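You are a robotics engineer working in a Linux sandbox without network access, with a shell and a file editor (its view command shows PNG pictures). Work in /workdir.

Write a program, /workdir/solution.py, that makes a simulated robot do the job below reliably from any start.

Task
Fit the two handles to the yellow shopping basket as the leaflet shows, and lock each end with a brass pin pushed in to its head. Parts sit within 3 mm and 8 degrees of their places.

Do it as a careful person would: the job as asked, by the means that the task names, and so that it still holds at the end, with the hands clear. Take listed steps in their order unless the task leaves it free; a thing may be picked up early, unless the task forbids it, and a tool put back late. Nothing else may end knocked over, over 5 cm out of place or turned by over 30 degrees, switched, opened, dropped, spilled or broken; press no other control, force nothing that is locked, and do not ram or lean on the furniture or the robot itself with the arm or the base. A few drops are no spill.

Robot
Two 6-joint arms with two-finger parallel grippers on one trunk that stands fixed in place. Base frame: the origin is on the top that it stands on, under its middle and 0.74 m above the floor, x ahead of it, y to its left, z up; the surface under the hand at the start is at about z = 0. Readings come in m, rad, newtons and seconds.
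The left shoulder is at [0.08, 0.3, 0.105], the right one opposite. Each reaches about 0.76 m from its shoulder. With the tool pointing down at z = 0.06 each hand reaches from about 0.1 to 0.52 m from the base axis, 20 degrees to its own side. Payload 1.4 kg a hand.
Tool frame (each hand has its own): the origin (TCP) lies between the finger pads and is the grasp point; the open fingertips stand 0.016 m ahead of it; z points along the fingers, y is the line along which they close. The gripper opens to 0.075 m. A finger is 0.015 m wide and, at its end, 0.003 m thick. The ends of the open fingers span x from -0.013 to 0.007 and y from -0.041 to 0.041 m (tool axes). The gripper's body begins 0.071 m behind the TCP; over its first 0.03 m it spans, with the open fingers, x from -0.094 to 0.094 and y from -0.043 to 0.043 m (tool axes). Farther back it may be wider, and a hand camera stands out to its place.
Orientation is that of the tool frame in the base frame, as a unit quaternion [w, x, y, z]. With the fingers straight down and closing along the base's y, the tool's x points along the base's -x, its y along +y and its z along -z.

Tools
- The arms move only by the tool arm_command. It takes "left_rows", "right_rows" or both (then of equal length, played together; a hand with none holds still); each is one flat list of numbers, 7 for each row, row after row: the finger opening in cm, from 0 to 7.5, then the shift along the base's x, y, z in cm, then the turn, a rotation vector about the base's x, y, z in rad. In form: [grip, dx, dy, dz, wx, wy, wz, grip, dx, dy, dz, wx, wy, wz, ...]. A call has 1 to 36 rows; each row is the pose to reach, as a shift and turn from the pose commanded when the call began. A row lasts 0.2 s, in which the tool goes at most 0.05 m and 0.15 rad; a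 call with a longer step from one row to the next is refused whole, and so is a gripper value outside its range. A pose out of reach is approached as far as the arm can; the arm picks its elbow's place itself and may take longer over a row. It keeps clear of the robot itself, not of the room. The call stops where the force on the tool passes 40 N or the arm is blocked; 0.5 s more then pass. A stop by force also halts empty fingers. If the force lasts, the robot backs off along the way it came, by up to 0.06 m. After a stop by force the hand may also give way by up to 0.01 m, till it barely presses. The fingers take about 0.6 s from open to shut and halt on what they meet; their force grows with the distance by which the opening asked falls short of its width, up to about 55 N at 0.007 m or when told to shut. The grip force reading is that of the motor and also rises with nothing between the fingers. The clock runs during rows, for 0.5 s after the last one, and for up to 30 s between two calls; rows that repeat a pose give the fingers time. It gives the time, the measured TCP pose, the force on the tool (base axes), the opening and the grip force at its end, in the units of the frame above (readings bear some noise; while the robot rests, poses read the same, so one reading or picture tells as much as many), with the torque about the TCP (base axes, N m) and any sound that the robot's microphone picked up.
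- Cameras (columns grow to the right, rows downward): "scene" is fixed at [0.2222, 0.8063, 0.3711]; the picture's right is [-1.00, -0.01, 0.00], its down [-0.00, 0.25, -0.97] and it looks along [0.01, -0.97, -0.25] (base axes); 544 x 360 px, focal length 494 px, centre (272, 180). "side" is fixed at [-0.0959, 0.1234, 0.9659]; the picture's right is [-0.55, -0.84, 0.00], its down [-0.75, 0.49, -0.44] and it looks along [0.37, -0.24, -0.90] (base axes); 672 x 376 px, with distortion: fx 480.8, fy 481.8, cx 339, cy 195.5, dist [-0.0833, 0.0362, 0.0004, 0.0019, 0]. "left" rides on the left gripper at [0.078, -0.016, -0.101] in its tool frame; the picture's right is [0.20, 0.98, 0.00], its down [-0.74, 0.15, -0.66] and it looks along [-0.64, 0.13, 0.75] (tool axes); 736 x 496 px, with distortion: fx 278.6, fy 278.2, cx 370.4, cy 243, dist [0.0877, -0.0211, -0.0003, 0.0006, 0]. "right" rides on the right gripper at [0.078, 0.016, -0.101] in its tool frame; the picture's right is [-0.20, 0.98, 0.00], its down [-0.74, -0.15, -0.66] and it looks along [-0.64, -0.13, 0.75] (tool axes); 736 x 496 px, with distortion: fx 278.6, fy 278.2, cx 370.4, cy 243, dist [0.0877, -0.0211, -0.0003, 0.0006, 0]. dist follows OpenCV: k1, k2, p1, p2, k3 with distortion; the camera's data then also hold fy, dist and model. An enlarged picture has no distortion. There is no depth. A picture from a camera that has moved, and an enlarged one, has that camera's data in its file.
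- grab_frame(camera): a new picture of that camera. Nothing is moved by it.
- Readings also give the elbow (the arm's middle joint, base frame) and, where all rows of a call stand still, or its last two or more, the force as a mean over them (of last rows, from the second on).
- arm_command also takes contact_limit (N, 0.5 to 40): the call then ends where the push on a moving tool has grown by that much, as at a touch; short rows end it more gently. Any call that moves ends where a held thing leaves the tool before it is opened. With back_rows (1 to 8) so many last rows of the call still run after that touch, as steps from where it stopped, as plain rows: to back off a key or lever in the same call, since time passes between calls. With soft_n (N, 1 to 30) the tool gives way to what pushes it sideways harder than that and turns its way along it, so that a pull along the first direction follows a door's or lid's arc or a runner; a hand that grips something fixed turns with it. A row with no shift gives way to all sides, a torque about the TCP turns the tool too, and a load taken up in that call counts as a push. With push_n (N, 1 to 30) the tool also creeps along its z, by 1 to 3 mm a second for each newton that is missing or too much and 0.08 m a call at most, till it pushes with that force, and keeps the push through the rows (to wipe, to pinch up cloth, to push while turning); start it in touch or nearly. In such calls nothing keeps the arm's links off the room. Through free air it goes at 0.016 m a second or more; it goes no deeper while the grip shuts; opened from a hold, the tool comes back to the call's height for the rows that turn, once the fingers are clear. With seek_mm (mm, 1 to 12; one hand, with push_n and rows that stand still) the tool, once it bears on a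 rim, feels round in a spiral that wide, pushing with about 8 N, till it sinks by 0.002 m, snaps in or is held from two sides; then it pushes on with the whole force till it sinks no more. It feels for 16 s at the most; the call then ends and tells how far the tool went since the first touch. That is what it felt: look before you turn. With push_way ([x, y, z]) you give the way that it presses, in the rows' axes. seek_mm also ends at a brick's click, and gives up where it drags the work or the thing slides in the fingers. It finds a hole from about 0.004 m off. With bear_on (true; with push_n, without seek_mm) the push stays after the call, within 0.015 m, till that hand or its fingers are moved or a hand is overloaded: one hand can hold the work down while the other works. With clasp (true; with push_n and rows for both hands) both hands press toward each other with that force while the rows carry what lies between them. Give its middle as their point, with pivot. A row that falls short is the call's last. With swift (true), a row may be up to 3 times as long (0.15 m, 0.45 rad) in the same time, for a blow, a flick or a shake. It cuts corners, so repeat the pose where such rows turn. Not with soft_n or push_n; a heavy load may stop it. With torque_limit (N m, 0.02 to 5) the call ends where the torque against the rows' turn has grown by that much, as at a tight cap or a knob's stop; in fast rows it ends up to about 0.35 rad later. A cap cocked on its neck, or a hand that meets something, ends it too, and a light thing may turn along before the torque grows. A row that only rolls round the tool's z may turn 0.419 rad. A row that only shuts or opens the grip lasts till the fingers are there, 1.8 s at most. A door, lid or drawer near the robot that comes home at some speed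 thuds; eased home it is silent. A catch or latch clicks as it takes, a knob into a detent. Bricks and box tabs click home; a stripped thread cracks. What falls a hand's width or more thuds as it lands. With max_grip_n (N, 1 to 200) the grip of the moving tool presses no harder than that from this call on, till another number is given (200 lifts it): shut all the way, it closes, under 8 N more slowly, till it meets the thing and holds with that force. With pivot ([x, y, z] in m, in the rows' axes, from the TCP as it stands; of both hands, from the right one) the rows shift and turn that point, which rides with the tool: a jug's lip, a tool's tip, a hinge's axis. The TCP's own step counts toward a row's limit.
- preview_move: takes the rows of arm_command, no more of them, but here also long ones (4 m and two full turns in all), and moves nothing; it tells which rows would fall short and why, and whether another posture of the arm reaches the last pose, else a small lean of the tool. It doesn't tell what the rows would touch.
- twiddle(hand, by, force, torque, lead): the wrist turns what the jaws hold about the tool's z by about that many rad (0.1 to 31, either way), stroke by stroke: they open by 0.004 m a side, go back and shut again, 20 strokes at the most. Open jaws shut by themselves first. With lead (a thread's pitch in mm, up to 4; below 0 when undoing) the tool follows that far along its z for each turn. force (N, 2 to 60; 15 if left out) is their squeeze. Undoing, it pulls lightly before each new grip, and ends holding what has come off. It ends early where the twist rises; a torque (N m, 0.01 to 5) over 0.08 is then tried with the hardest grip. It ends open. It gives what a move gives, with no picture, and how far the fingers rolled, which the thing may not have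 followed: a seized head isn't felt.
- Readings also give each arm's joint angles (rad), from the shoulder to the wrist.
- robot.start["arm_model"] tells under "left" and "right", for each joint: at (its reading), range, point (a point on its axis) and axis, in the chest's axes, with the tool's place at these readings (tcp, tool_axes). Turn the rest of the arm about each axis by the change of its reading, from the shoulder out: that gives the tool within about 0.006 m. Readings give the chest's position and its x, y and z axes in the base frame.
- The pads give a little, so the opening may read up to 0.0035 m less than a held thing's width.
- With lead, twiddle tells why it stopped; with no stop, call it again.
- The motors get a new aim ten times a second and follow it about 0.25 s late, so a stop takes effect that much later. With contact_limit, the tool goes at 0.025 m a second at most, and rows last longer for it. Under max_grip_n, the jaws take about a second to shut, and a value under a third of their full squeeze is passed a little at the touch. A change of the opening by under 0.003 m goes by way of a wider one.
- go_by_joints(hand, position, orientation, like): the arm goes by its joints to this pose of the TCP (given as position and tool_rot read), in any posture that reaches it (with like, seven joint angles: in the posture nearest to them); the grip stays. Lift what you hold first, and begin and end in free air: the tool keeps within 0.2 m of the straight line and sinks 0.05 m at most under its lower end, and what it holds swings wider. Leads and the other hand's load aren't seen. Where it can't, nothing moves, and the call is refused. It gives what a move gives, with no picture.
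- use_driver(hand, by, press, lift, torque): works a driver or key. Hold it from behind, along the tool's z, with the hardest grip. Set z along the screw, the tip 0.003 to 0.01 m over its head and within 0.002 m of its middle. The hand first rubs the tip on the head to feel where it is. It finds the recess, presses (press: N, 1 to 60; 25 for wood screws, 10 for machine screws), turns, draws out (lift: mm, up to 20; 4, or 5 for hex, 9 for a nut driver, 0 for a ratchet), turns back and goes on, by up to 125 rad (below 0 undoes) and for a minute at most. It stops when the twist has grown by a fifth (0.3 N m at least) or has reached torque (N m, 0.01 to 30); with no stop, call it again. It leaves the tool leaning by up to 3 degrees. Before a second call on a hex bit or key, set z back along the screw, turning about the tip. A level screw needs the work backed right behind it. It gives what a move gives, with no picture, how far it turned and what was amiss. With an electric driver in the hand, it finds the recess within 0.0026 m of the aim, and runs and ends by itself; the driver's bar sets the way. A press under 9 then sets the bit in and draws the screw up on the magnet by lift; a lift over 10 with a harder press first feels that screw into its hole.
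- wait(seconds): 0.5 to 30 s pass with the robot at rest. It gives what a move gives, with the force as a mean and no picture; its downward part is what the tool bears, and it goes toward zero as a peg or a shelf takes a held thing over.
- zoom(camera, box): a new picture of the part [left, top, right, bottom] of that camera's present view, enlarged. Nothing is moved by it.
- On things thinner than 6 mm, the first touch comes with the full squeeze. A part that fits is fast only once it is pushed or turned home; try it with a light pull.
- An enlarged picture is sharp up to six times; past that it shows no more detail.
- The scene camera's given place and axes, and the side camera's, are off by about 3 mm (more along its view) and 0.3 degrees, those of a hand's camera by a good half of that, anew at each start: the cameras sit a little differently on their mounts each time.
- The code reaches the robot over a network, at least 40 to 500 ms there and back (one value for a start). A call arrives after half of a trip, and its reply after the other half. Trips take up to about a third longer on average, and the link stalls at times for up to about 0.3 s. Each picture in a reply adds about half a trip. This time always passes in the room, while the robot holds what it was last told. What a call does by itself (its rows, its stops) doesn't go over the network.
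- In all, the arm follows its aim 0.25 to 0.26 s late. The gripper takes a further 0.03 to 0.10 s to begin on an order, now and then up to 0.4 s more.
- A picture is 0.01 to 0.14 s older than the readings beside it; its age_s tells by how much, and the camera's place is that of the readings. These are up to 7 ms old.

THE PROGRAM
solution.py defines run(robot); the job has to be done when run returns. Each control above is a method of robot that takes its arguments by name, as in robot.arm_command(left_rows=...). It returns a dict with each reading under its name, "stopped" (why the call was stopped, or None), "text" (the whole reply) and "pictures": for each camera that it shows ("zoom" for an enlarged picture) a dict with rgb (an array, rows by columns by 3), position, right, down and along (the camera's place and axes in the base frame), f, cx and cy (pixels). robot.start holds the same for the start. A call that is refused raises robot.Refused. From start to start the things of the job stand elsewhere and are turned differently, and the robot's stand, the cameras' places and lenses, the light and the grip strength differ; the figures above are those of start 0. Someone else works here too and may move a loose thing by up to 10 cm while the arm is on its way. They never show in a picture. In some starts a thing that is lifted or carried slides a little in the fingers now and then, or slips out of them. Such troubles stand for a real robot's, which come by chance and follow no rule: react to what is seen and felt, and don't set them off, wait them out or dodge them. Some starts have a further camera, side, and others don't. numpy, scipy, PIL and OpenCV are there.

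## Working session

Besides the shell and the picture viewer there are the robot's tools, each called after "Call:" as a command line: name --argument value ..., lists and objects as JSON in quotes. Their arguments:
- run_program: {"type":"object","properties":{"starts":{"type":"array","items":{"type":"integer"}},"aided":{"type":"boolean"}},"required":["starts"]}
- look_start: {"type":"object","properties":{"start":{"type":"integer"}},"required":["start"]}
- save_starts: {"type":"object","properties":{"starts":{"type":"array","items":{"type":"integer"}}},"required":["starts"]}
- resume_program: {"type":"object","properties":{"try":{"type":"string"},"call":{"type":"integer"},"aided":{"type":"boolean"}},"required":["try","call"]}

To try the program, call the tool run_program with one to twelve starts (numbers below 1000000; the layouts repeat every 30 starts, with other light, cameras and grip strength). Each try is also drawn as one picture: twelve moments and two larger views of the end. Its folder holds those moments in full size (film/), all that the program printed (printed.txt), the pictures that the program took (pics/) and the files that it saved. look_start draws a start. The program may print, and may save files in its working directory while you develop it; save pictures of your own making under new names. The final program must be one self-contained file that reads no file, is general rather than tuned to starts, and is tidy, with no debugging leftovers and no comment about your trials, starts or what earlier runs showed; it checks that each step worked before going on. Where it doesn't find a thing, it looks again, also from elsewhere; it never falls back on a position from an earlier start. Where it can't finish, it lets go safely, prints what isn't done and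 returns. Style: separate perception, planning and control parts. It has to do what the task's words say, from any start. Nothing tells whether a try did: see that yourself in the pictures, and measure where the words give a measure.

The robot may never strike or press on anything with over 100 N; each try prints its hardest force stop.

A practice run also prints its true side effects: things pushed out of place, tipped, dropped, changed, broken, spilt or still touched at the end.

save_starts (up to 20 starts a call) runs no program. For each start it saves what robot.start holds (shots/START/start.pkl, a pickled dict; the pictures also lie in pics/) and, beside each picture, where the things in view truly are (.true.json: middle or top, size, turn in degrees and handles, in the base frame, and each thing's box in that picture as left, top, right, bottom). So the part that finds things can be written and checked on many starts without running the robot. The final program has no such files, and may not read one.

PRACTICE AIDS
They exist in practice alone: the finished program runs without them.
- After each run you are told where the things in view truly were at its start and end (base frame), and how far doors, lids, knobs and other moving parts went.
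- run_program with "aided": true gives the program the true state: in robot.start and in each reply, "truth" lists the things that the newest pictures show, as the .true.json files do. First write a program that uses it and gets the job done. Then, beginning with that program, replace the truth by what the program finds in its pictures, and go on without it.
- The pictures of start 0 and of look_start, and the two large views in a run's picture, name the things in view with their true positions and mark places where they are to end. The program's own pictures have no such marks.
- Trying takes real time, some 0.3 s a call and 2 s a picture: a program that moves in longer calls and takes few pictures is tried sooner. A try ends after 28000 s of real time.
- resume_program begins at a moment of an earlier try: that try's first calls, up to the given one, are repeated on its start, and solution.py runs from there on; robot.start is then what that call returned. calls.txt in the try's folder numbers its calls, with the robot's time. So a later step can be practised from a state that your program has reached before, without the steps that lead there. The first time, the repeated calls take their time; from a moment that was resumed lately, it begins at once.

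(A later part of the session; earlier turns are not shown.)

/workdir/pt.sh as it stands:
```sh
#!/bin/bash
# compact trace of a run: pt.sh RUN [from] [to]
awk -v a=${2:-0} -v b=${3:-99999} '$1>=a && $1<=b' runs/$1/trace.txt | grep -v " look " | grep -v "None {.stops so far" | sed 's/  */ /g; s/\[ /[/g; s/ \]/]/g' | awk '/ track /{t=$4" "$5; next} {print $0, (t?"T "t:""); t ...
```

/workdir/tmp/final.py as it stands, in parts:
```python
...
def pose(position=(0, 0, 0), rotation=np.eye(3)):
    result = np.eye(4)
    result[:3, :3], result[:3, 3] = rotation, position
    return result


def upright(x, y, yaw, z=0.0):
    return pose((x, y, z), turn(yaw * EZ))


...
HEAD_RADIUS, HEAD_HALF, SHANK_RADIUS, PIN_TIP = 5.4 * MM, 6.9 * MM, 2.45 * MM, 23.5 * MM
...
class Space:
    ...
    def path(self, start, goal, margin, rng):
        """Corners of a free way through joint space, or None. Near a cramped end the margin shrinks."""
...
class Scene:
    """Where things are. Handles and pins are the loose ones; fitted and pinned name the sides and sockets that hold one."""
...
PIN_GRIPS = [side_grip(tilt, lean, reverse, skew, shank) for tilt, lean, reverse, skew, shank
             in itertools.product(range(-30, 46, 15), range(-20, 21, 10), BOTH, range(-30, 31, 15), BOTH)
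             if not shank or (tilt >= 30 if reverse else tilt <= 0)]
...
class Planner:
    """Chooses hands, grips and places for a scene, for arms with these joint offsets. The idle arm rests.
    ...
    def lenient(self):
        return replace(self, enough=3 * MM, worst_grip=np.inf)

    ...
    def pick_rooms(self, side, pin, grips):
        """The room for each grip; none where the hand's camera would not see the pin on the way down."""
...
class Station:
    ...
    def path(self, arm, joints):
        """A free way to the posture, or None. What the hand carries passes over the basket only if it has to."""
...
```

Call:
run_program --starts '[72,78,81,63,71,77,74,70,83,79,82,80]' --aided true

```text
start 72: the program ran to its end; ended at 549 s after 453 calls; force stops 0; side effects: none; picture: runs/032_start72/film.png
truly, at the start (base frame, m): shopping basket middle [0.272, -0.024, 0.055], turned -83.0 degrees; basket handle middle [0.353, 0.168, 0.065], turned -96.0 degrees; brass pin middle [0.104, 0.002, 0.006], turned -180.0 degrees; brass pin middle [0.374, 0.142, 0.022], turned 174.0 degrees; basket handle middle [0.263, -0.223, 0.065], turned -93.0 degrees; brass pin middle [0.321, -0.16, 0.006], turned -134.0 degrees; brass pin middle [0.245, -0.34, 0.006], turned 48.0 degrees; wing nut middle [0.325, 0.295, 0.01], turned -20.0 degrees; wing nut middle [0.325, 0.37, 0.01], turned -70.0 degrees; handle holder middle [0.356, 0.192, 0.012], turned -96.0 degrees; strap guide middle [0.265, 0.27, 0.017], turned -90.0 degrees; brass spacer middle [0.265, 0.325, 0.011], turned -90.0 degrees; handle holder middle [0.261, -0.248, 0.012], turned -93.0 degrees; brass spacer middle [0.265, 0.375, 0.011], turned -90.0 degrees; roller middle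 [0.2, 0.285, 0.011], turned -90.0 degrees; roller middle [0.2, 0.355, 0.011], turned -90.0 degrees
truly, at the end (base frame, m): shopping basket middle [0.273, -0.028, 0.055], turned -82.0 degrees; basket handle middle [0.263, 0.052, 0.133], turned -83.0 degrees; brass pin middle [0.235, -0.122, 0.089], turned 7.0 degrees; brass pin middle [0.311, 0.066, 0.089], turned 7.0 degrees; basket handle middle [0.284, -0.108, 0.133], turned -82.0 degrees; brass pin middle [0.213, 0.054, 0.089], turned -171.0 degrees; brass pin middle [0.335, -0.109, 0.089], turned 8.0 degrees; strap guide middle [0.265, 0.27, 0.017], turned -90.0 degrees; brass spacer middle [0.265, 0.325, 0.011], turned -90.0 degrees; brass spacer middle [0.265, 0.375, 0.011], turned -90.0 degrees; roller middle [0.2, 0.355, 0.011], turned -90.0 degrees; wing nut middle [0.325, 0.295, 0.01], turned -20.0 degrees; handle holder middle [0.26, -0.249, 0.012], turned -93.0 degrees; wing nut middle [0.325, 0.37, 0.01], turned -70.0 degrees; roller middle [0.2, 0.285, 0.011], turned -90.0 degrees; handle holder middle [0.356, 0.192, 0.012], turned -96.0 degrees
Both handles are fitted and locked.
real 886 s cpu 34 calls 453 sim 549.3

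start 78: the program ran to its end; ended at 786 s after 527 calls; force stops 0; side effects: none; picture: runs/032_start78/film.png
truly, at the start (base frame, m): shopping basket middle [0.285, 0.009, 0.055], turned -93.0 degrees; basket handle middle [0.228, 0.159, 0.065], turned -87.0 degrees; brass pin middle [0.067, 0.159, 0.006], turned 116.0 degrees; brass pin middle [0.11, 0.22, 0.006], turned -23.0 degrees; basket handle middle [0.226, -0.194, 0.065], turned -107.0 degrees; brass pin middle [0.085, -0.015, 0.006], turned 124.0 degrees; brass pin middle [0.346, -0.229, 0.006], turned -157.0 degrees; wing nut middle [0.275, 0.345, 0.01], turned -20.0 degrees; wing nut middle [0.275, 0.42, 0.01], turned -70.0 degrees; strap guide middle [0.215, 0.32, 0.017], turned -90.0 degrees; brass spacer middle [0.215, 0.375, 0.011], turned -90.0 degrees; handle holder middle [0.219, -0.218, 0.012], turned -107.0 degrees; handle holder middle [0.227, 0.184, 0.012], turned -87.0 degrees; brass spacer middle [0.215, 0.425, 0.011], turned -90.0 degrees; roller middle [0.15, 0.335, 0.011], turned -90.0 degrees; roller middle [0.15, 0.405, 0.011], turned -90.0 degrees
truly, at the end (base frame, m): shopping basket middle [0.295, -0.006, 0.055], turned -90.0 degrees; basket handle middle [0.295, 0.075, 0.133], turned -90.0 degrees; brass pin middle [0.344, 0.083, 0.089], turned 180.0 degrees; brass pin middle [0.245, -0.095, 0.089], turned 1.0 degrees; basket handle middle [0.295, -0.086, 0.133], turned -90.0 degrees; brass pin middle [0.345, -0.094, 0.089], turned 3.0 degrees; brass pin middle [0.245, 0.083, 0.089], turned -180.0 degrees; strap guide middle [0.215, 0.32, 0.017], turned -90.0 degrees; wing nut middle [0.275, 0.345, 0.01], turned -20.0 degrees; brass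 spacer middle [0.215, 0.375, 0.011], turned -90.0 degrees; wing nut middle [0.275, 0.42, 0.01], turned -70.0 degrees; handle holder middle [0.219, -0.218, 0.012], turned -107.0 degrees; brass spacer middle [0.215, 0.425, 0.011], turned -90.0 degrees; roller middle [0.15, 0.335, 0.011], turned -90.0 degrees; roller middle [0.15, 0.405, 0.011], turned -90.0 degrees; handle holder middle [0.227, 0.184, 0.012], turned -87.0 degrees
Both handles are fitted and locked.
real 1094 s cpu 35 calls 527 sim 785.3

start 81: the program ran to its end; ended at 651 s after 531 calls; force stops 0; side effects: none; picture: runs/032_start81/film.png
truly, at the start (base frame, m): shopping basket middle [0.217, 0.015, 0.055], turned 110.0 degrees; basket handle middle [0.267, 0.2, 0.065], turned -85.0 degrees; brass pin middle [0.142, 0.227, 0.006], turned 50.0 degrees; brass pin middle [0.46, 0.202, 0.006], turned -175.0 degrees; basket handle middle [0.304, -0.181, 0.065], turned -93.0 degrees; brass pin middle [0.186, -0.204, 0.006], turned 20.0 degrees; brass pin middle [0.332, -0.262, 0.005], turned 86.0 degrees; wing nut middle [0.325, 0.345, 0.01], turned -20.0 degrees; strap guide middle [0.265, 0.32, 0.017], turned -90.0 degrees; handle holder middle [0.303, -0.206, 0.012], turned -93.0 degrees; wing nut middle [0.325, 0.42, 0.01], turned -70.0 degrees; handle holder middle [0.264, 0.225, 0.012], turned -85.0 degrees; brass spacer middle [0.265, 0.375, 0.011], turned -90.0 degrees; brass spacer middle [0.265, 0.425, 0.011], turned -90.0 degrees; roller middle [0.2, 0.335, 0.011], turned -90.0 degrees; leaflet middle [0.553, -0.114, 0.133], turned -102.0 degrees
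truly, at the end (base frame, m): shopping basket middle [0.224, 0.009, 0.055], turned 113.0 degrees; basket handle middle [0.192, 0.083, 0.133], turned -67.0 degrees; brass pin middle [0.213, -0.092, 0.089], turned 24.0 degrees; brass pin middle [0.234, 0.11, 0.089], turned -159.0 degrees; basket handle middle [0.256, -0.065, 0.133], turned -67.0 degrees; brass pin middle [0.304, -0.052, 0.089], turned 22.0 degrees; strap guide middle [0.265, 0.32, 0.017], turned -90.0 degrees; brass spacer middle [0.265, 0.375, 0.011], turned -90.0 degrees; roller middle [0.2, 0.335, 0.011], turned -90.0 degrees; wing nut middle [0.325, 0.345, 0.01], turned -20.0 degrees; brass spacer middle [0.265, 0.425, 0.011], turned -90.0 degrees; roller middle [0.2, 0.405, 0.011], turned -90.0 degrees; handle holder middle [0.303, -0.206, 0.012], turned -93.0 degrees; wing nut middle [0.325, 0.42, 0.01], turned -70.0 degrees; handle holder middle [0.264, 0.225, 0.012], turned -85.0 degrees; leaflet middle [0.553, -0.114, 0.133], turned -102.0 degrees
Trouble: a pin is no longer where it was. 176
Both handles are fitted and locked.
real 1046 s cpu 40 calls 531 sim 650.8

start 63: the program ran to its end; ended at 706 s after 512 calls; force stops 0; side effects: none; picture: runs/032_start63/film.png
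truly, at the start (base frame, m): shopping basket middle [0.294, 0.01, 0.055], turned -91.0 degrees; basket handle middle [0.223, 0.222, 0.065], turned -93.0 degrees; brass pin middle [0.162, -0.002, 0.006], turned -169.0 degrees; brass pin middle [0.315, 0.166, 0.006], turned 172.0 degrees; basket handle middle [0.325, -0.198, 0.065], turned -103.0 degrees; brass pin middle [0.065, -0.164, 0.006], turned 54.0 degrees; brass pin middle [0.318, -0.125, 0.006], turned -160.0 degrees; wing nut middle [0.325, 0.345, 0.01], turned -20.0 degrees; handle holder middle [0.32, -0.223, 0.012], turned -103.0 degrees; strap guide middle [0.265, 0.32, 0.017], turned -90.0 degrees; wing nut middle [0.325, 0.42, 0.01], turned -70.0 degrees; brass spacer middle [0.265, 0.375, 0.011], turned -90.0 degrees; handle holder middle [0.225, 0.247, 0.012], turned -93.0 degrees; brass spacer middle [0.265, 0.425, 0.011], turned -90.0 degrees; roller middle [0.2, 0.335, 0.011], turned -90.0 degrees; roller middle [0.2, 0.405, 0.011], turned -90.0 degrees
truly, at the end (base frame, m): shopping basket middle [0.298, 0.009, 0.055], turned -89.0 degrees; basket handle middle [0.296, 0.089, 0.133], turned -89.0 degrees; brass pin middle [0.35, -0.079, 0.089], turned -1.0 degrees; brass pin middle [0.246, 0.096, 0.089], turned -176.0 degrees; basket handle middle [0.3, -0.072, 0.133], turned -89.0 degrees; brass pin middle [0.346, 0.098, 0.089], turned -179.0 degrees; brass pin middle [0.25, -0.081, 0.089], turned 2.0 degrees; strap guide middle [0.265, 0.32, 0.017], turned -90.0 degrees; brass spacer middle [0.265, 0.375, 0.011], turned -90.0 degrees; wing nut middle [0.325, 0.345, 0.01], turned -20.0 degrees; roller middle [0.2, 0.335, 0.011], turned -90.0 degrees; brass spacer middle [0.265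, 0.425, 0.011], turned -90.0 degrees; handle holder middle [0.225, 0.247, 0.012], turned -93.0 degrees; wing nut middle [0.325, 0.42, 0.01], turned -70.0 degrees; roller middle [0.2, 0.405, 0.011], turned -90.0 degrees; handle holder middle [0.32, -0.223, 0.012], turned -103.0 degrees
Both handles are fitted and locked.
real 1018 s cpu 33 calls 512 sim 705.4

start 71: the program ran to its end; ended at 1051 s after 680 calls; force stops 0; side effects: none; picture: runs/032_start71/film.png
truly, at the start (base frame, m): shopping basket middle [0.223, -0.03, 0.055], turned -116.0 degrees; basket handle middle [0.26, 0.135, 0.065], turned -90.0 degrees; brass pin middle [0.456, 0.138, 0.006], turned 45.0 degrees; basket handle middle [0.23, -0.204, 0.065], turned -84.0 degrees; brass pin middle [0.355, -0.215, 0.006], turned -119.0 degrees; brass pin middle [0.336, -0.342, 0.006], turned 121.0 degrees; wing nut middle [0.325, 0.295, 0.01], turned -20.0 degrees; wing nut middle [0.325, 0.37, 0.01], turned -70.0 degrees; strap guide middle [0.265, 0.27, 0.017], turned -90.0 degrees; brass spacer middle [0.265, 0.325, 0.011], turned -90.0 degrees; brass spacer middle [0.265, 0.375, 0.011], turned -90.0 degrees; handle holder middle [0.233, -0.229, 0.012], turned -84.0 degrees; handle holder middle [0.26, 0.16, 0.012], turned -90.0 degrees; leaflet middle [0.534, -0.12, 0.133], turned -95.0 degrees; roller middle [0.2, 0.285, 0.011], turned -90.0 degrees; roller middle [0.2, 0.355, 0.011], turned -90.0 degrees
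truly, at the end (base frame, m): shopping basket middle [0.231, -0.046, 0.055], turned -111.0 degrees; basket handle middle [0.259, 0.029, 0.133], turned -111.0 degrees; brass pin middle [0.125, 0.275, 0.006], turned 48.0 degrees; brass pin middle [0.309, 0.018, 0.089], turned 158.0 degrees; basket handle middle [0.202, -0.121, 0.133], turned -111.0 degrees; brass pin middle [0.216, 0.055, 0.089], turned 163.0 degrees; strap guide middle [0.265, 0.27, 0.017], turned -90.0 degrees; brass spacer middle [0.265, 0.325, 0.011], turned -90.0 degrees; brass spacer middle [0.265, 0.375, 0.011], turned -90.0 degrees; wing nut middle [0.325, 0.295, 0.01], turned -20.0 degrees; wing nut middle [0.325, 0.37, 0.01], turned -70.0 degrees; roller middle [0.2, 0.355, 0.011], turned -90.0 degrees; roller middle [0.2, 0.285, 0.011], turned -90.0 degrees; handle holder middle [0.233, -0.229, 0.012], turned -84.0 degrees; handle holder middle [0.26, 0.16, 0.012], turned -90.0 degrees; cover plate middle [0.376, 0.56, 0.017], turned -90.0 degrees
Trouble: a pin is no longer where it was. 260
Trouble: no way to go on was found. 494
Trouble: no way to go on was found. 540
Trouble: no way to go on was found. 587
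Trouble: no way to go on was found. 640
Trouble: no way to go on was found. 680
Not done: 0 of 2 handles and 1 of 4 pins.
real 1410 s cpu 82 calls 680 sim 1050.5

start 77: the program ran to its end; ended at 651 s after 553 calls; force stops 0; side effects: none; picture: runs/032_start77/film.png
truly, at the start (base frame, m): shopping basket middle [0.21, -0.066, 0.055], turned 88.0 degrees; basket handle middle [0.202, 0.1, 0.065], turned -83.0 degrees; brass pin middle [0.151, 0.225, 0.006], turned 83.0 degrees; brass pin middle [0.36, -0.063, 0.006], turned 58.0 degrees; basket handle middle [0.26, -0.215, 0.065], turned -90.0 degrees; brass pin middle [0.254, -0.34, 0.006], turned -49.0 degrees; brass pin middle [0.372, -0.191, 0.006], turned -21.0 degrees; wing nut middle [0.325, 0.295, 0.01], turned -20.0 degrees; wing nut middle [0.325, 0.37, 0.01], turned -70.0 degrees; strap guide middle [0.265, 0.27, 0.017], turned -90.0 degrees; brass spacer middle [0.265, 0.325, 0.011], turned -90.0 degrees; brass spacer middle [0.265, 0.375, 0.011], turned -90.0 degrees; leaflet middle [0.512, -0.152, 0.133], turned -91.0 degrees; handle holder middle [0.26, -0.24, 0.012], turned -90.0 degrees; roller middle [0.2, 0.285, 0.011], turned -90.0 degrees; roller middle [0.2, 0.355, 0.011], turned -90.0 degrees
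truly, at the end (base frame, m): shopping basket middle [0.202, -0.078, 0.055], turned 94.0 degrees; basket handle middle [0.197, 0.003, 0.133], turned -86.0 degrees; brass pin middle [0.258, -0.163, 0.089], turned 3.0 degrees; brass pin middle [0.158, -0.17, 0.089], turned 5.0 degrees; basket handle middle [0.208, -0.158, 0.133], turned -86.0 degrees; brass pin middle [0.246, 0.014, 0.089], turned -176.0 degrees; brass pin middle [0.146, 0.007, 0.089], turned -173.0 degrees; strap guide middle [0.265, 0.27, 0.017], turned -90.0 degrees; brass spacer middle [0.265, 0.325, 0.011], turned -90.0 degrees; brass spacer middle [0.265, 0.375, 0.011], turned -90.0 degrees; roller middle [0.2, 0.355, 0.011], turned -90.0 degrees; handle holder middle [0.26, -0.242, 0.012], turned -91.0 degrees; wing nut middle [0.325, 0.37, 0.01], turned -70.0 degrees; roller middle [0.2, 0.285, 0.011], turned -90.0 degrees; wing nut middle [0.325, 0.295, 0.01], turned -20.0 degrees; leaflet middle [0.512, -0.152, 0.133], turned -91.0 degrees
Both handles are fitted and locked.
real 1065 s cpu 38 calls 553 sim 651.4

start 74: the program ran to its end; ended at 559 s after 451 calls; force stops 0; side effects: none; picture: runs/032_start74/film.png
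truly, at the start (base frame, m): shopping basket middle [0.173, -0.023, 0.055], turned 178.0 degrees; basket handle middle [0.209, 0.164, 0.065], turned -96.0 degrees; brass pin middle [0.329, 0.26, 0.006], turned -38.0 degrees; brass pin middle [0.355, 0.138, 0.006], turned -37.0 degrees; basket handle middle [0.227, -0.205, 0.065], turned -106.0 degrees; brass pin middle [0.366, -0.111, 0.006], turned -17.0 degrees; wing nut middle [0.325, 0.345, 0.01], turned -20.0 degrees; strap guide middle [0.265, 0.32, 0.017], turned -90.0 degrees; wing nut middle [0.325, 0.42, 0.01], turned -70.0 degrees; brass spacer middle [0.265, 0.375, 0.011], turned -90.0 degrees; brass spacer middle [0.265, 0.425, 0.011], turned -90.0 degrees; handle holder middle [0.22, -0.229, 0.012], turned -106.0 degrees; roller middle [0.2, 0.335, 0.011], turned -90.0 degrees; handle holder middle [0.211, 0.189, 0.012], turned -96.0 degrees; roller middle [0.2, 0.405, 0.011], turned -90.0 degrees; leaflet middle [0.529, 0.042, 0.133], turned -84.0 degrees
truly, at the end (base frame, m): shopping basket middle [0.17, -0.02, 0.055], turned 174.0 degrees; basket handle middle [0.09, -0.013, 0.133], turned 175.0 degrees; brass pin middle [0.078, -0.061, 0.089], turned -99.0 degrees; brass pin middle [0.263, 0.021, 0.089], turned 83.0 degrees; basket handle middle [0.251, -0.028, 0.133], turned -6.0 degrees; brass pin middle [0.087, 0.037, 0.089], turned -95.0 degrees; strap guide middle [0.265, 0.32, 0.017], turned -90.0 degrees; brass spacer middle [0.265, 0.375, 0.011], turned -90.0 degrees; wing nut middle [0.325, 0.345, 0.01], turned -20.0 degrees; roller middle [0.2, 0.335, 0.011], turned -90.0 degrees; brass spacer middle [0.265, 0.425, 0.011], turned -90.0 degrees; wing nut middle [0.325, 0.42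, 0.01], turned -70.0 degrees; roller middle [0.2, 0.405, 0.011], turned -90.0 degrees; handle holder middle [0.22, -0.229, 0.012], turned -106.0 degrees; handle holder middle [0.211, 0.189, 0.012], turned -96.0 degrees; cover plate middle [0.376, 0.61, 0.017], turned -90.0 degrees
Both handles are fitted and locked.
real 905 s cpu 31 calls 451 sim 558.5

start 70: the program ran to its end; ended at 989 s after 686 calls; force stops 0; side effects: none; picture: runs/032_start70/film.png
truly, at the start (base frame, m): shopping basket middle [0.197, -0.026, 0.055], turned 4.0 degrees; basket handle middle [0.26, 0.135, 0.065], turned -90.0 degrees; brass pin middle [0.069, 0.061, 0.006], turned -169.0 degrees; brass pin middle [0.361, 0.285, 0.006], turned 13.0 degrees; basket handle middle [0.236, -0.25, 0.065], turned -87.0 degrees; brass pin middle [0.199, -0.186, 0.006], turned 89.0 degrees; brass pin middle [0.302, -0.335, 0.005], turned 98.0 degrees; wing nut middle [0.325, 0.295, 0.01], turned -20.0 degrees; wing nut middle [0.325, 0.37, 0.01], turned -70.0 degrees; strap guide middle [0.265, 0.27, 0.017], turned -90.0 degrees; brass spacer middle [0.265, 0.325, 0.011], turned -90.0 degrees; brass spacer middle [0.265, 0.375, 0.011], turned -90.0 degrees; handle holder middle [0.238, -0.275, 0.012], turned -87.0 degrees; handle holder middle [0.26, 0.16, 0.012], turned -90.0 degrees; roller middle [0.2, 0.285, 0.011], turned -90.0 degrees; roller middle [0.2, 0.355, 0.011], turned -90.0 degrees
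truly, at the end (base frame, m): shopping basket middle [0.306, -0.007, 0.055], turned 12.0 degrees; basket handle middle [0.385, 0.01, 0.133], turned -168.0 degrees; brass pin middle [0.258, -0.341, 0.006], turned 78.0 degrees; brass pin middle [0.23, -0.074, 0.089], turned -79.0 degrees; basket handle middle [0.227, -0.024, 0.133], turned 12.0 degrees; brass pin middle [0.199, -0.186, 0.006], turned 89.0 degrees; brass pin middle [0.112, 0.111, 0.006], turned 134.0 degrees; strap guide middle [0.265, 0.27, 0.017], turned -90.0 degrees; brass spacer middle [0.265, 0.325, 0.011], turned -90.0 degrees; brass spacer middle [0.265, 0.375, 0.011], turned -90.0 degrees; wing nut middle [0.325, 0.295, 0.01], turned -20.0 degrees; handle holder middle [0.235, -0.271, 0.012], turned -83.0 degrees; wing nut middle [0.325, 0.37, 0.01], turned -70.0 degrees; roller middle [0.2, 0.285, 0.011], turned -90.0 degrees; roller middle [0.2, 0.355, 0.011], turned -90.0 degrees; handle holder middle [0.26, 0.161, 0.012], turned -90.0 degrees
Trouble: no free way for the right arm. 244
Trouble: the basket is not in sight. 328
While clearing the right hand: the right arm was stopped: out of reach.
While clearing the right hand: the right arm was stopped: out of reach.
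Trouble: no free way for the right arm. 405
Trouble: the basket is not in sight. 514
Trouble: the right arm was stopped: stopped in row 21 (right hand): the held thing left the tool; the commanded pose is now the measured one. 602
Trouble: the pin does not show between the fingers. 673
Not done: 0 of 2 handles and 3 of 4 pins.
real 1407 s cpu 93 calls 686 sim 988.8

start 83: the program ran to its end; ended at 933 s after 774 calls; force stops 0; side effects: none; picture: runs/032_start83/film.png
truly, at the start (base frame, m): shopping basket middle [0.255, -0.07, 0.055], turned 2.0 degrees; basket handle middle [0.26, 0.135, 0.065], turned -90.0 degrees; brass pin middle [0.128, 0.073, 0.006], turned -115.0 degrees; brass pin middle [0.198, 0.214, 0.006], turned -91.0 degrees; basket handle middle [0.239, -0.228, 0.065], turned -91.0 degrees; brass pin middle [0.222, -0.363, 0.006], turned -10.0 degrees; wing nut middle [0.325, 0.295, 0.01], turned -20.0 degrees; wing nut middle [0.325, 0.37, 0.01], turned -70.0 degrees; strap guide middle [0.265, 0.27, 0.017], turned -90.0 degrees; brass spacer middle [0.265, 0.325, 0.011], turned -90.0 degrees; brass spacer middle [0.265, 0.375, 0.011], turned -90.0 degrees; handle holder middle [0.239, -0.253, 0.012], turned -91.0 degrees; handle holder middle [0.26, 0.16, 0.012], turned -90.0 degrees; roller middle [0.2, 0.285, 0.011], turned -90.0 degrees; roller middle [0.2, 0.355, 0.011], turned -90.0 degrees; cover plate middle [0.376, 0.56, 0.017], turned -90.0 degrees
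truly, at the end (base frame, m): shopping basket middle [0.185, -0.071, 0.055], turned 19.0 degrees; basket handle middle [0.261, -0.045, 0.133], turned -161.0 degrees; brass pin middle [0.085, -0.052, 0.089], turned -68.0 degrees; brass pin middle [0.285, -0.089, 0.089], turned 109.0 degrees; basket handle middle [0.109, -0.097, 0.133], turned 19.0 degrees; brass pin middle [0.253, 0.005, 0.089], turned 97.0 degrees; brass pin middle [0.117, -0.146, 0.089], turned -75.0 degrees; strap guide middle [0.265, 0.27, 0.017], turned -90.0 degrees; brass spacer middle [0.265, 0.325, 0.011], turned -90.0 degrees; brass spacer middle [0.265, 0.375, 0.011], turned -90.0 degrees; wing nut middle [0.325, 0.295, 0.01], turned -20.0 degrees; wing nut middle [0.325, 0.37, 0.01], turned -70.0 degrees; handle holder middle [0.239, -0.253, 0.012], turned -91.0 degrees; roller middle [0.2, 0.355, 0.011], turned -90.0 degrees; roller middle [0.2, 0.285, 0.011], turned -90.0 degrees; handle holder middle [0.267, 0.156, 0.012], turned -90.0 degrees
Trouble: no way to go on was found. 493
Trouble: something is in the left hand's way. 553
Both handles are fitted and locked.
real 1374 s cpu 67 calls 774 sim 933.1

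start 79: the program ran to its end; ended at 913 s after 701 calls; force stops 0; side effects: none; picture: runs/032_start79/film.png
truly, at the start (base frame, m): shopping basket middle [0.255, 0.007, 0.055], turned -61.0 degrees; basket handle middle [0.26, 0.185, 0.065], turned -90.0 degrees; brass pin middle [0.058, 0.139, 0.006], turned -148.0 degrees; brass pin middle [0.392, 0.19, 0.006], turned -14.0 degrees; basket handle middle [0.26, -0.165, 0.065], turned -90.0 degrees; brass pin middle [0.105, -0.156, 0.006], turned -42.0 degrees; brass pin middle [0.436, -0.233, 0.006], turned 85.0 degrees; wing nut middle [0.325, 0.345, 0.01], turned -20.0 degrees; strap guide middle [0.265, 0.32, 0.017], turned -90.0 degrees; wing nut middle [0.325, 0.42, 0.01], turned -70.0 degrees; brass spacer middle [0.265, 0.375, 0.011], turned -90.0 degrees; handle holder middle [0.26, 0.21, 0.012], turned -90.0 degrees; handle holder middle [0.26, -0.19, 0.012], turned -90.0 degrees; brass spacer middle [0.265, 0.425, 0.011], turned -90.0 degrees; roller middle [0.2, 0.335, 0.011], turned -90.0 degrees; roller middle [0.2, 0.405, 0.011], turned -90.0 degrees
truly, at the end (base frame, m): shopping basket middle [0.25, 0.028, 0.055], turned -66.0 degrees; basket handle middle [0.217, 0.101, 0.133], turned -66.0 degrees; brass pin middle [0.078, 0.232, 0.006], turned -159.0 degrees; brass pin middle [0.241, -0.073, 0.089], turned 22.0 degrees; basket handle middle [0.283, -0.046, 0.133], turned -66.0 degrees; brass pin middle [0.168, 0.088, 0.089], turned 10.0 degrees; brass pin middle [0.331, -0.033, 0.089], turned 22.0 degrees; strap guide middle [0.265, 0.32, 0.017], turned -90.0 degrees; brass spacer middle [0.265, 0.375, 0.011], turned -90.0 degrees; wing nut middle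 [0.325, 0.345, 0.01], turned -20.0 degrees; roller middle [0.2, 0.335, 0.011], turned -90.0 degrees; brass spacer middle [0.265, 0.425, 0.011], turned -90.0 degrees; handle holder middle [0.26, 0.21, 0.012], turned -90.0 degrees; wing nut middle [0.325, 0.42, 0.01], turned -70.0 degrees; roller middle [0.2, 0.405, 0.011], turned -90.0 degrees; handle holder middle [0.26, -0.19, 0.012], turned -90.0 degrees
Trouble: a pin is no longer where it was. 348
Trouble: no way to go on was found. 512
Trouble: no way to go on was found. 565
Trouble: no way to go on was found. 612
Trouble: no way to go on was found. 652
Trouble: no way to go on was found. 701
Not done: 0 of 2 handles and 1 of 4 pins.
real 1350 s cpu 87 calls 701 sim 912.7

start 82: the program ran to its end; ended at 630 s after 533 calls; force stops 0; side effects: none; picture: runs/032_start82/film.png
truly, at the start (base frame, m): shopping basket middle [0.359, -0.049, 0.055], turned -10.0 degrees; basket handle middle [0.26, 0.135, 0.065], turned -90.0 degrees; brass pin middle [0.144, 0.208, 0.006], turned -135.0 degrees; brass pin middle [0.189, 0.002, 0.006], turned 68.0 degrees; basket handle middle [0.329, -0.216, 0.065], turned -87.0 degrees; brass pin middle [0.154, -0.08, 0.005], turned 148.0 degrees; brass pin middle [0.345, -0.381, 0.006], turned 139.0 degrees; handle holder middle [0.331, -0.241, 0.012], turned -87.0 degrees; wing nut middle [0.325, 0.295, 0.01], turned -20.0 degrees; wing nut middle [0.325, 0.37, 0.01], turned -70.0 degrees; strap guide middle [0.265, 0.27, 0.017], turned -90.0 degrees; brass spacer middle [0.265, 0.325, 0.011], turned -90.0 degrees; brass spacer middle [0.265, 0.375, 0.011], turned -90.0 degrees; handle holder middle [0.26, 0.16, 0.012], turned -90.0 degrees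; roller middle [0.2, 0.285, 0.011], turned -90.0 degrees; roller middle [0.2, 0.355, 0.011], turned -90.0 degrees
truly, at the end (base frame, m): shopping basket middle [0.334, -0.036, 0.055], turned -5.0 degrees; basket handle middle [0.254, -0.029, 0.133], turned 175.0 degrees; brass pin middle [0.427, 0.006, 0.089], turned 87.0 degrees; brass pin middle [0.242, -0.078, 0.089], turned -92.0 degrees; basket handle middle [0.414, -0.043, 0.133], turned -5.0 degrees; brass pin middle [0.418, -0.093, 0.089], turned 85.0 degrees; brass pin middle [0.25, 0.021, 0.089], turned -95.0 degrees; strap guide middle [0.265, 0.27, 0.017], turned -90.0 degrees; brass spacer middle [0.265, 0.325, 0.011], turned -90.0 degrees; brass spacer middle [0.265, 0.375, 0.011], turned -90.0 degrees; roller middle [0.2, 0.355, 0.011], turned -90.0 degrees; wing nut middle [0.325, 0.37, 0.01], turned -70.0 degrees; wing nut middle [0.325, 0.295, 0.01], turned -20.0 degrees; roller middle [0.2, 0.285, 0.011], turned -90.0 degrees; handle holder middle [0.33, -0.241, 0.012], turned -87.0 degrees; handle holder middle [0.26, 0.161, 0.012], turned -90.0 degrees
Both handles are fitted and locked.
real 1020 s cpu 36 calls 533 sim 630.3

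start 80: the program ran to its end; ended at 634 s after 498 calls; force stops 0; side effects: none; picture: runs/032_start80/film.png
truly, at the start (base frame, m): shopping basket middle [0.273, 0.016, 0.055], turned 88.0 degrees; basket handle middle [0.324, 0.153, 0.065], turned -88.0 degrees; brass pin middle [0.19, 0.223, 0.006], turned 41.0 degrees; brass pin middle [0.374, 0.314, 0.006], turned -119.0 degrees; basket handle middle [0.26, -0.115, 0.065], turned -90.0 degrees; brass pin middle [0.081, -0.158, 0.006], turned 71.0 degrees; brass pin middle [0.297, -0.247, 0.006], turned 106.0 degrees; wing nut middle [0.325, 0.395, 0.01], turned -20.0 degrees; handle holder middle [0.323, 0.178, 0.012], turned -88.0 degrees; strap guide middle [0.265, 0.37, 0.017], turned -90.0 degrees; brass spacer middle [0.265, 0.425, 0.011], turned -90.0 degrees; wing nut middle [0.325, 0.47, 0.01], turned -70.0 degrees; leaflet middle [0.552, 0.138, 0.133], turned -79.0 degrees; handle holder middle [0.26, -0.14, 0.012], turned -90.0 degrees; roller middle [0.2, 0.385, 0.011], turned -90.0 degrees; brass spacer middle [0.265, 0.475, 0.011], turned -90.0 degrees
truly, at the end (base frame, m): shopping basket middle [0.27, 0.024, 0.055], turned 87.0 degrees; basket handle middle [0.274, 0.105, 0.133], turned -93.0 degrees; brass pin middle [0.215, -0.062, 0.089], turned -12.0 degrees; brass pin middle [0.224, 0.115, 0.089], turned 180.0 degrees; basket handle middle [0.265, -0.057, 0.133], turned -93.0 degrees; brass pin middle [0.324, 0.11, 0.089], turned 178.0 degrees; brass pin middle [0.315, -0.067, 0.089], turned -4.0 degrees; strap guide middle [0.265, 0.37, 0.017], turned -90.0 degrees; roller middle [0.2, 0.385, 0.011], turned -90.0 degrees; brass spacer middle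 [0.265, 0.425, 0.011], turned -90.0 degrees; wing nut middle [0.325, 0.395, 0.01], turned -20.0 degrees; roller middle [0.2, 0.455, 0.011], turned -90.0 degrees; brass spacer middle [0.265, 0.475, 0.011], turned -90.0 degrees; handle holder middle [0.322, 0.179, 0.012], turned -88.0 degrees; wing nut middle [0.325, 0.47, 0.01], turned -70.0 degrees; handle holder middle [0.26, -0.14, 0.012], turned -90.0 degrees
Trouble: no free way for the right arm. 334
Both handles are fitted and locked.
real 977 s cpu 50 calls 498 sim 634.3
```

```bash
cd /workdir; W=150 ./pt.sh 032_start79 335 400 | grep -v "^[0-9]* \(look\|advance\|line\)"; echo ....; W=150 ./pt.sh 032_start79 505 570| grep -v "^[0-9]* \(look\|advance\|line\)"; echo; W=150 ./pt.sh 032_start71 250 310| grep -v "^[0-9]* \(look\|advance\|line\)"; echo ...; W=150 ./pt.sh 032_start71 485 545| grep -v "^[0-9]* \(look\|advance\|line\)"
```

```text
344 head 0.98 50 [-0.4 -0.5 -0.5 -0. -4.7 1.] eye [-0.0035 0.0931 0.1878] [((-50, -89, 89), 93), ((50, -89, 89), 93)] 
344 STEP insert_pin -1.0 room 0.0128 [-0.1 -2.4 13.6 -169. -1.7 19.3] penalty 0.0028 0.007 
348 TROUBLE a pin is no longer where it was 
352 spot 0.47 23 [253.3 375.5 31.4 0.6 91. 0.6] 
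353 spot 0.43 21 [249.6 413.7 30.7 -0. 90.3 -0.] 
357 spot 0.19 19 [255.3 429.3 5.7 -0. 0. 16.6] 
358 spot 0.41 20 [258.8 382.8 30.9 0.9 93.5 0.9] 
359 spot 0.00 0 [0. 0. 0. 0. 0. 0.] 
362 spot 0.00 0 [0. 0. 0. 0. 0. 0.] 
366 spot 0.96 100 [108.5 -159.8 5.5 -0. 0. 50.1] 
367 spot 0.28 25 [195.4 174.4 5.3 0. -0. -2.1] 
368 spot 0.86 88 [71.6 242.5 4. -0. -0. -66.7] 
370 no basket 0.00 0 
375 spot 0.27 13 [505.6 82.8 31. 1. 89.3 1.] 
376 spot 0.00 0 [0. 0. 0. 0. 0. 0.] 
377 spot 0.00 0 [0. 0. 0. 0. 0. 0.] 
380 no basket 0.00 0 
385 no basket 0.00 0 
390 no basket 0.00 0 
392 no basket 0.00 0 
395 STEP shift_pin -1.0 room -1.0 [-3.3 2.3 12.8 0. 179.3 -15.7] penalty 0.0021 0.007 
398 pin 0.99 96 [106.4 -156.9 5.1 -0. 0.1 50.4] 
....
512 head 1.00 51 [-0.5 0.6 -0.5 0. -2.4 -2.2] eye [-0.0336 -0.0875 0.1801] [((-49, -89, 89), 93), ((-51, 88, 89), 93), ((49, -89, 89), 93)] 
512 TROUBLE no way to go on was found 
516 no basket 0.00 0 
517 spot 0.00 0 [0. 0. 0. 0. 0. 0.] 
518 spot 0.00 0 [0. 0. 0. 0. 0. 0.] 
519 spot 0.00 0 [0. 0. 0. 0. 0. 0.] 
520 spot 0.00 0 [0. 0. 0. 0. 0. 0.] 
521 spot 0.31 32 [256.8 381.1 4.8 -0. 0.1 23.9] 
522 spot 0.41 20 [251.3 413. 30.9 0. 90.4 0.] 
525 spot 0.00 0 [0. 0. 0. 0. 0. 0.] 
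526 spot 0.84 84 [72.2 243.2 4. -0. -0. -67.1] 
529 no basket 0.00 0 
530 spot 0.20 22 [252. 430.7 5. 0.1 0. -176.3] 
531 spot 0.47 23 [257.2 382.9 31.1 -0. 87.2 -0.] 
535 spot 0.35 17 [262.3 175. 31. 5. 90.3 5.] 
539 spot 0.36 35 [546.2 157. 6.3 -0. -0. -15.8] 
540 spot 0.26 27 [528.1 183. 4. 0. 0. -127.1] 
546 spot 0.00 0 [0. 0. 0. 0. 0. 0.] 
547 spot 0.00 0 [0. 0. 0. 0. 0. 0.] 
548 spot 0.00 0 [0. 0. 0. 0. 0. 0.] 
551 no basket 0.00 0 
554 spot 0.00 0 [0. 0. 0. 0. 0. 0.] 
556 no basket 0.00 0 
562 no basket 0.00 0 
565 TROUBLE no way to go on was found 
568 spot 0.00 0 [0. 0. 0. 0. 0. 0.] 
569 spot 0.00 0 [0. 0. 0. 0. 0. 0.] 
570 spot 0.47 23 [251.5 374.8 31.3 0.3 89.3 0.3] 

255 head 1.00 53 [-0.9 -0.4 -1.2 -0. -4.4 0.1] eye [0.004 -0.0839 0.1414] [((-50, 89, 89), 93)] 
255 STEP shift_pin 1.0 room -1.0 [-3.3 -2.3 12.8 0. 179.3 15.7] penalty 0.0021 0.007 
260 TROUBLE a pin is no longer where it was 
263 no basket 0.00 0 
264 spot 1.00 104 [456.5 136.1 3.6 -0.1 0. 135.1] 
265 spot 0.98 104 [111.4 282.7 5.5 0. 0.2 -41.3] 
266 spot 0.35 17 [254.9 319.4 31.1 1.2 91.3 1.2] 
267 spot 0.55 27 [250. 369.1 31.4 0.4 89.7 0.4] 
270 spot 1.00 20 [258.8 330.4 30.9 -0.2 90.1 -0.2] 
272 no basket 0.00 0 
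275 spot 0.35 18 [500.8 -131.5 30.6 -1.4 91.4 -1.4] 
276 spot 0.37 37 [508.3 -86.6 5. 0. 0.1 -30.6] 
277 spot 0.00 0 [0. 0. 0. 0. 0. 0.] 
278 spot 0.98 102 [110.9 281.8 5.8 0. 0.1 -41.2] 
282 spot 0.41 16 [344.7 -212.7 5. 0. 0. -133.3] 
286 spot 0.93 84 [342.7 -207.3 6.5 -0. -0.1 -28.6] 
287 spot 0.00 0 [0. 0. 0. 0. 0. 0.] 
289 no basket 0.00 0 
292 no basket 0.00 0 
295 spot 0.35 17 [474.2 -29.3 30.8 2.3 90.8 2.3] 
296 spot 0.37 18 [503.5 -50.7 31.2 0.9 90.4 0.9] 
298 no basket 0.00 0 
301 spot 0.00 0 [0. 0. 0. 0. 0. 0.] 
303 no basket 0.00 0 
305 no basket 0.00 0 
308 STEP shift_pin 1.0 room -1.0 [21.8 -0. 11.2 -173.9 0. 46.6] penalty 0.0066 0.007 
...
490 gap 0.0034 of 0.0035 
494 slid [-2. 1.4 0. 0. 0. 0.5] 
494 TROUBLE no way to go on was found 
499 spot 0.39 36 [523.9 -99.8 5.3 0. 0. -32.6] 
500 spot 0.00 0 [0. 0. 0. 0. 0. 0.] 
501 spot 0.00 0 [0. 0. 0. 0. 0. 0.] 
502 spot 0.61 30 [252.8 324.8 31.6 -0.1 89.1 -0.1] 
503 spot 0.53 26 [252.2 372.9 31.2 -0.1 88.7 -0.1] 
505 no basket 0.00 0 
506 spot 0.00 0 [0. 0. 0. 0. 0. 0.] 
507 spot 0.00 0 [0. 0. 0. 0. 0. 0.] 
508 spot 0.99 103 [112. 284.3 5.7 0. 0.1 -41.2] 
509 spot 0.36 37 [256.6 378.4 5.5 -0. 0. 54.8] 
511 no basket 0.00 0 
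514 spot 0.33 26 [502.4 -104.4 5.6 -0. -0.1 -40.] 
515 spot 0.00 0 [0. 0. 0. 0. 0. 0.] 
519 no basket 0.00 0 
524 no basket 0.00 0 
526 no basket 0.00 0 
530 no basket 0.00 0 
538 spot 0.00 0 [0. 0. 0. 0. 0. 0.] 
540 TROUBLE no way to go on was found 
542 no basket 0.00 0 
543 spot 0.39 19 [257.4 321.2 31. 1.2 91.3 1.2] 
544 spot 0.51 25 [252.5 371.7 31.3 0.1 89. 0.1] 
```

```bash
cd /workdir; python v.py 032_start79:365,368,524,526 032_start71:263,265,269,270 4 0.5; cp tmp/a.png tmp/b.png; cat v.py; ls runs/032_start79/film | head -30
```

```text
"""v.py RUN:N ... shows the pictures taken at those calls"""
from dev import *
ims=[]; C={}
for a in sys.argv[1:]:
    if ':' not in a: continue
    r,ns=a.split(':'); L=C.setdefault(r,loadrun('runs/'+r))
    for n in ns.split(','):
        e=[e for e in L if e['n']<=int(n) and e.get('file')][-1]; im=bgr(entrypic(e)); cv2.putText(im,f"{r} {e['n']}",(5,20),0,.7,(0,0,255),2); ims.append(im)
k=[a for a in sys.argv[1:] if ':' not in a]
tile(ims,int(k[0]) if k else 3,k=float(k[1]) if len(k)>1 else .66)
00_0s.png
01_45s.png
02_71s.png
03_115s.png
04_162s.png
05_229s.png
06_285s.png
07_390s.png
08_550s.png
09_716s.png
10_795s.png
11_913s.png
```

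View /workdir/tmp/a.png

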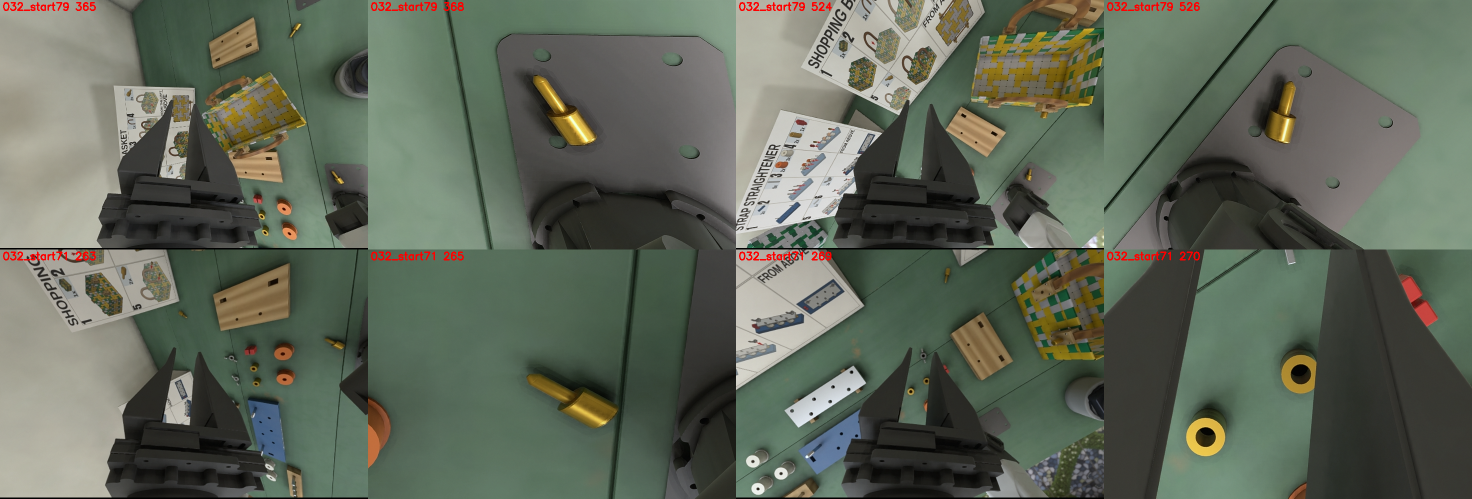

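```bash
cd /workdir; cat scenes.py | head -40; cat > tmp/map.py <<'E'
import sys; sys.path.insert(0,'/workdir')
from scenes import *
def run(grips,enough,xs=np.arange(.06,.2,.015),ys=np.arange(.13,.46,.03),yaws=np.radians(np.arange(0,360,45)+7)):
    sc=Scene(upright(.3,-.05,0),others=[])
    P=Planner(sc,{1:np.zeros(6),-1:np.zeros(6)},np.random.default_rng(0)).lenient()
    print('     ',' '.join('%5.0f'%(x*1e3) for x in xs))
    for y in ys:
        o=[]
        for x in xs:
            r=np.array([[P.pick_rooms(s,upright(x,y,yaw,HEAD_RADIUS)@pose((-.008,0,0)),grips).max() for s in(1,-1)] for yaw in yaws])
            o.append('%d/%d/%d'%((r[:,0]>enough).sum(),(r[:,1]>enough).sum(),(r.max(1)>enough).sum()))
        print('%5.0f'%(y*1e3),*o,flush=True)
if __name__=='__main__': run(PIN_GRIPS,.003)
E
time python tmp/map.py
```

```text
from layouts import *
import time
def truthscene(s):
    t=alltruth(s); g=lambda n:[x for x in t if x['name']==n]
    F=lambda x,z=0:upright(*x['centre'][:2],wrap(np.radians(x['yaw']+90),np.pi),z)
    sc=Scene(F(g('shopping basket')[0])); sc.handles=[F(x,STORED_Z) for x in g('basket handle')]
    sc.holders=[F(x) for x in g('handle holder')]
    for h in sc.handles:
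        if not any(length(h[:2,3]-o[:2,3])<.04 for o in sc.holders): sc.holders.append(h@pose((0,HOLDER_OFFSET*np.sign(h[1,3]-sc.basket[1,3]),-STORED_Z)))
    sc.pins=[upright(*x['centre'][:2],np.radians(x['yaw']+90),.0055)@pose((-.008,0,0)) for x in g('brass pin') if x['tilt']>45]+[pose((*x['centre'][:2],HANGING_Z),TIP_DOWN) for x in g('brass pin') if x['tilt']<45]
    l=g('leaflet'); lf=F(l[0])@pose((-.0965,0,0)) if l else pose((.5,0,0))
    sc.others=[wall_box(-.56),*leaflet_boxes(lf)]+[Box(upright(*x['centre'][:2],np.radians(x['yaw']),x['centre'][2]),np.array(x['size'])/2+.004) for x in t if x['name'] not in('shopping basket','basket handle','handle holder','brass pin','leaflet')]
    return sc
def planner(sc,seed=0): return Planner(sc,{1:np.zeros(6),-1:np.zeros(6)},np.random.default_rng(seed))
def loadscene(run,i=0):
    k=pickle.load(open(run+'/scenes.pkl','rb'))[i]; d=dict(k['scene']); d['others']=[Box(*b) for b in d['others']]
    c=Calibration(); c.state=k['state']; c.covariance=k['cov']
    return Planner(Scene(**d),{s:c.offsets(s) for s in(1,-1)},np.random.default_rng(0))
         60    75    90   105   120   135   150   165   180   195
  130 8/8/8 8/8/8 8/8/8 8/8/8 8/8/8 8/8/8 8/8/8 8/8/8 8/8/8 8/8/8
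  160 8/8/8 8/8/8 8/8/8 8/8/8 8/8/8 8/8/8 8/8/8 8/8/8 8/8/8 8/8/8
  190 3/0/3 5/1/5 8/8/8 8/8/8 8/8/8 8/8/8 8/8/8 8/8/8 8/8/8 8/8/8
  220 0/0/0 0/0/0 0/0/0 8/6/8 8/8/8 8/8/8 8/8/8 8/8/8 8/8/8 8/8/8
  250 0/0/0 0/0/0 0/0/0 5/3/6 6/8/8 8/8/8 8/8/8 8/8/8 8/8/8 8/8/8
  280 0/0/0 0/0/0 0/0/0 0/0/0 2/0/2 8/5/8 8/8/8 8/8/8 8/8/8 8/8/8
  310 0/0/0 0/0/0 0/0/0 0/0/0 1/0/1 6/0/6 8/3/8 8/5/8 8/6/8 8/8/8
  340 0/0/0 0/0/0 0/0/0 0/0/0 4/0/4 8/0/8 8/0/8 8/4/8 8/6/8 8/6/8
  370 0/0/0 0/0/0 0/0/0 5/0/5 8/0/8 8/0/8 8/0/8 8/0/8 8/0/8 8/0/8
  400 0/0/0 0/0/0 3/0/3 8/0/8 8/0/8 8/0/8 8/0/8 8/0/8 8/0/8 8/0/8
  430 8/0/8 8/0/8 8/0/8 8/0/8 8/0/8 8/0/8 8/0/8 8/0/8 8/0/8 8/0/8
  460 8/0/8 8/0/8 8/0/8 8/0/8 8/0/8 8/0/8 8/0/8 8/0/8 8/0/8 8/0/8
real	1m14.706s
user	1m14.445s
sys	0m0.256s
```

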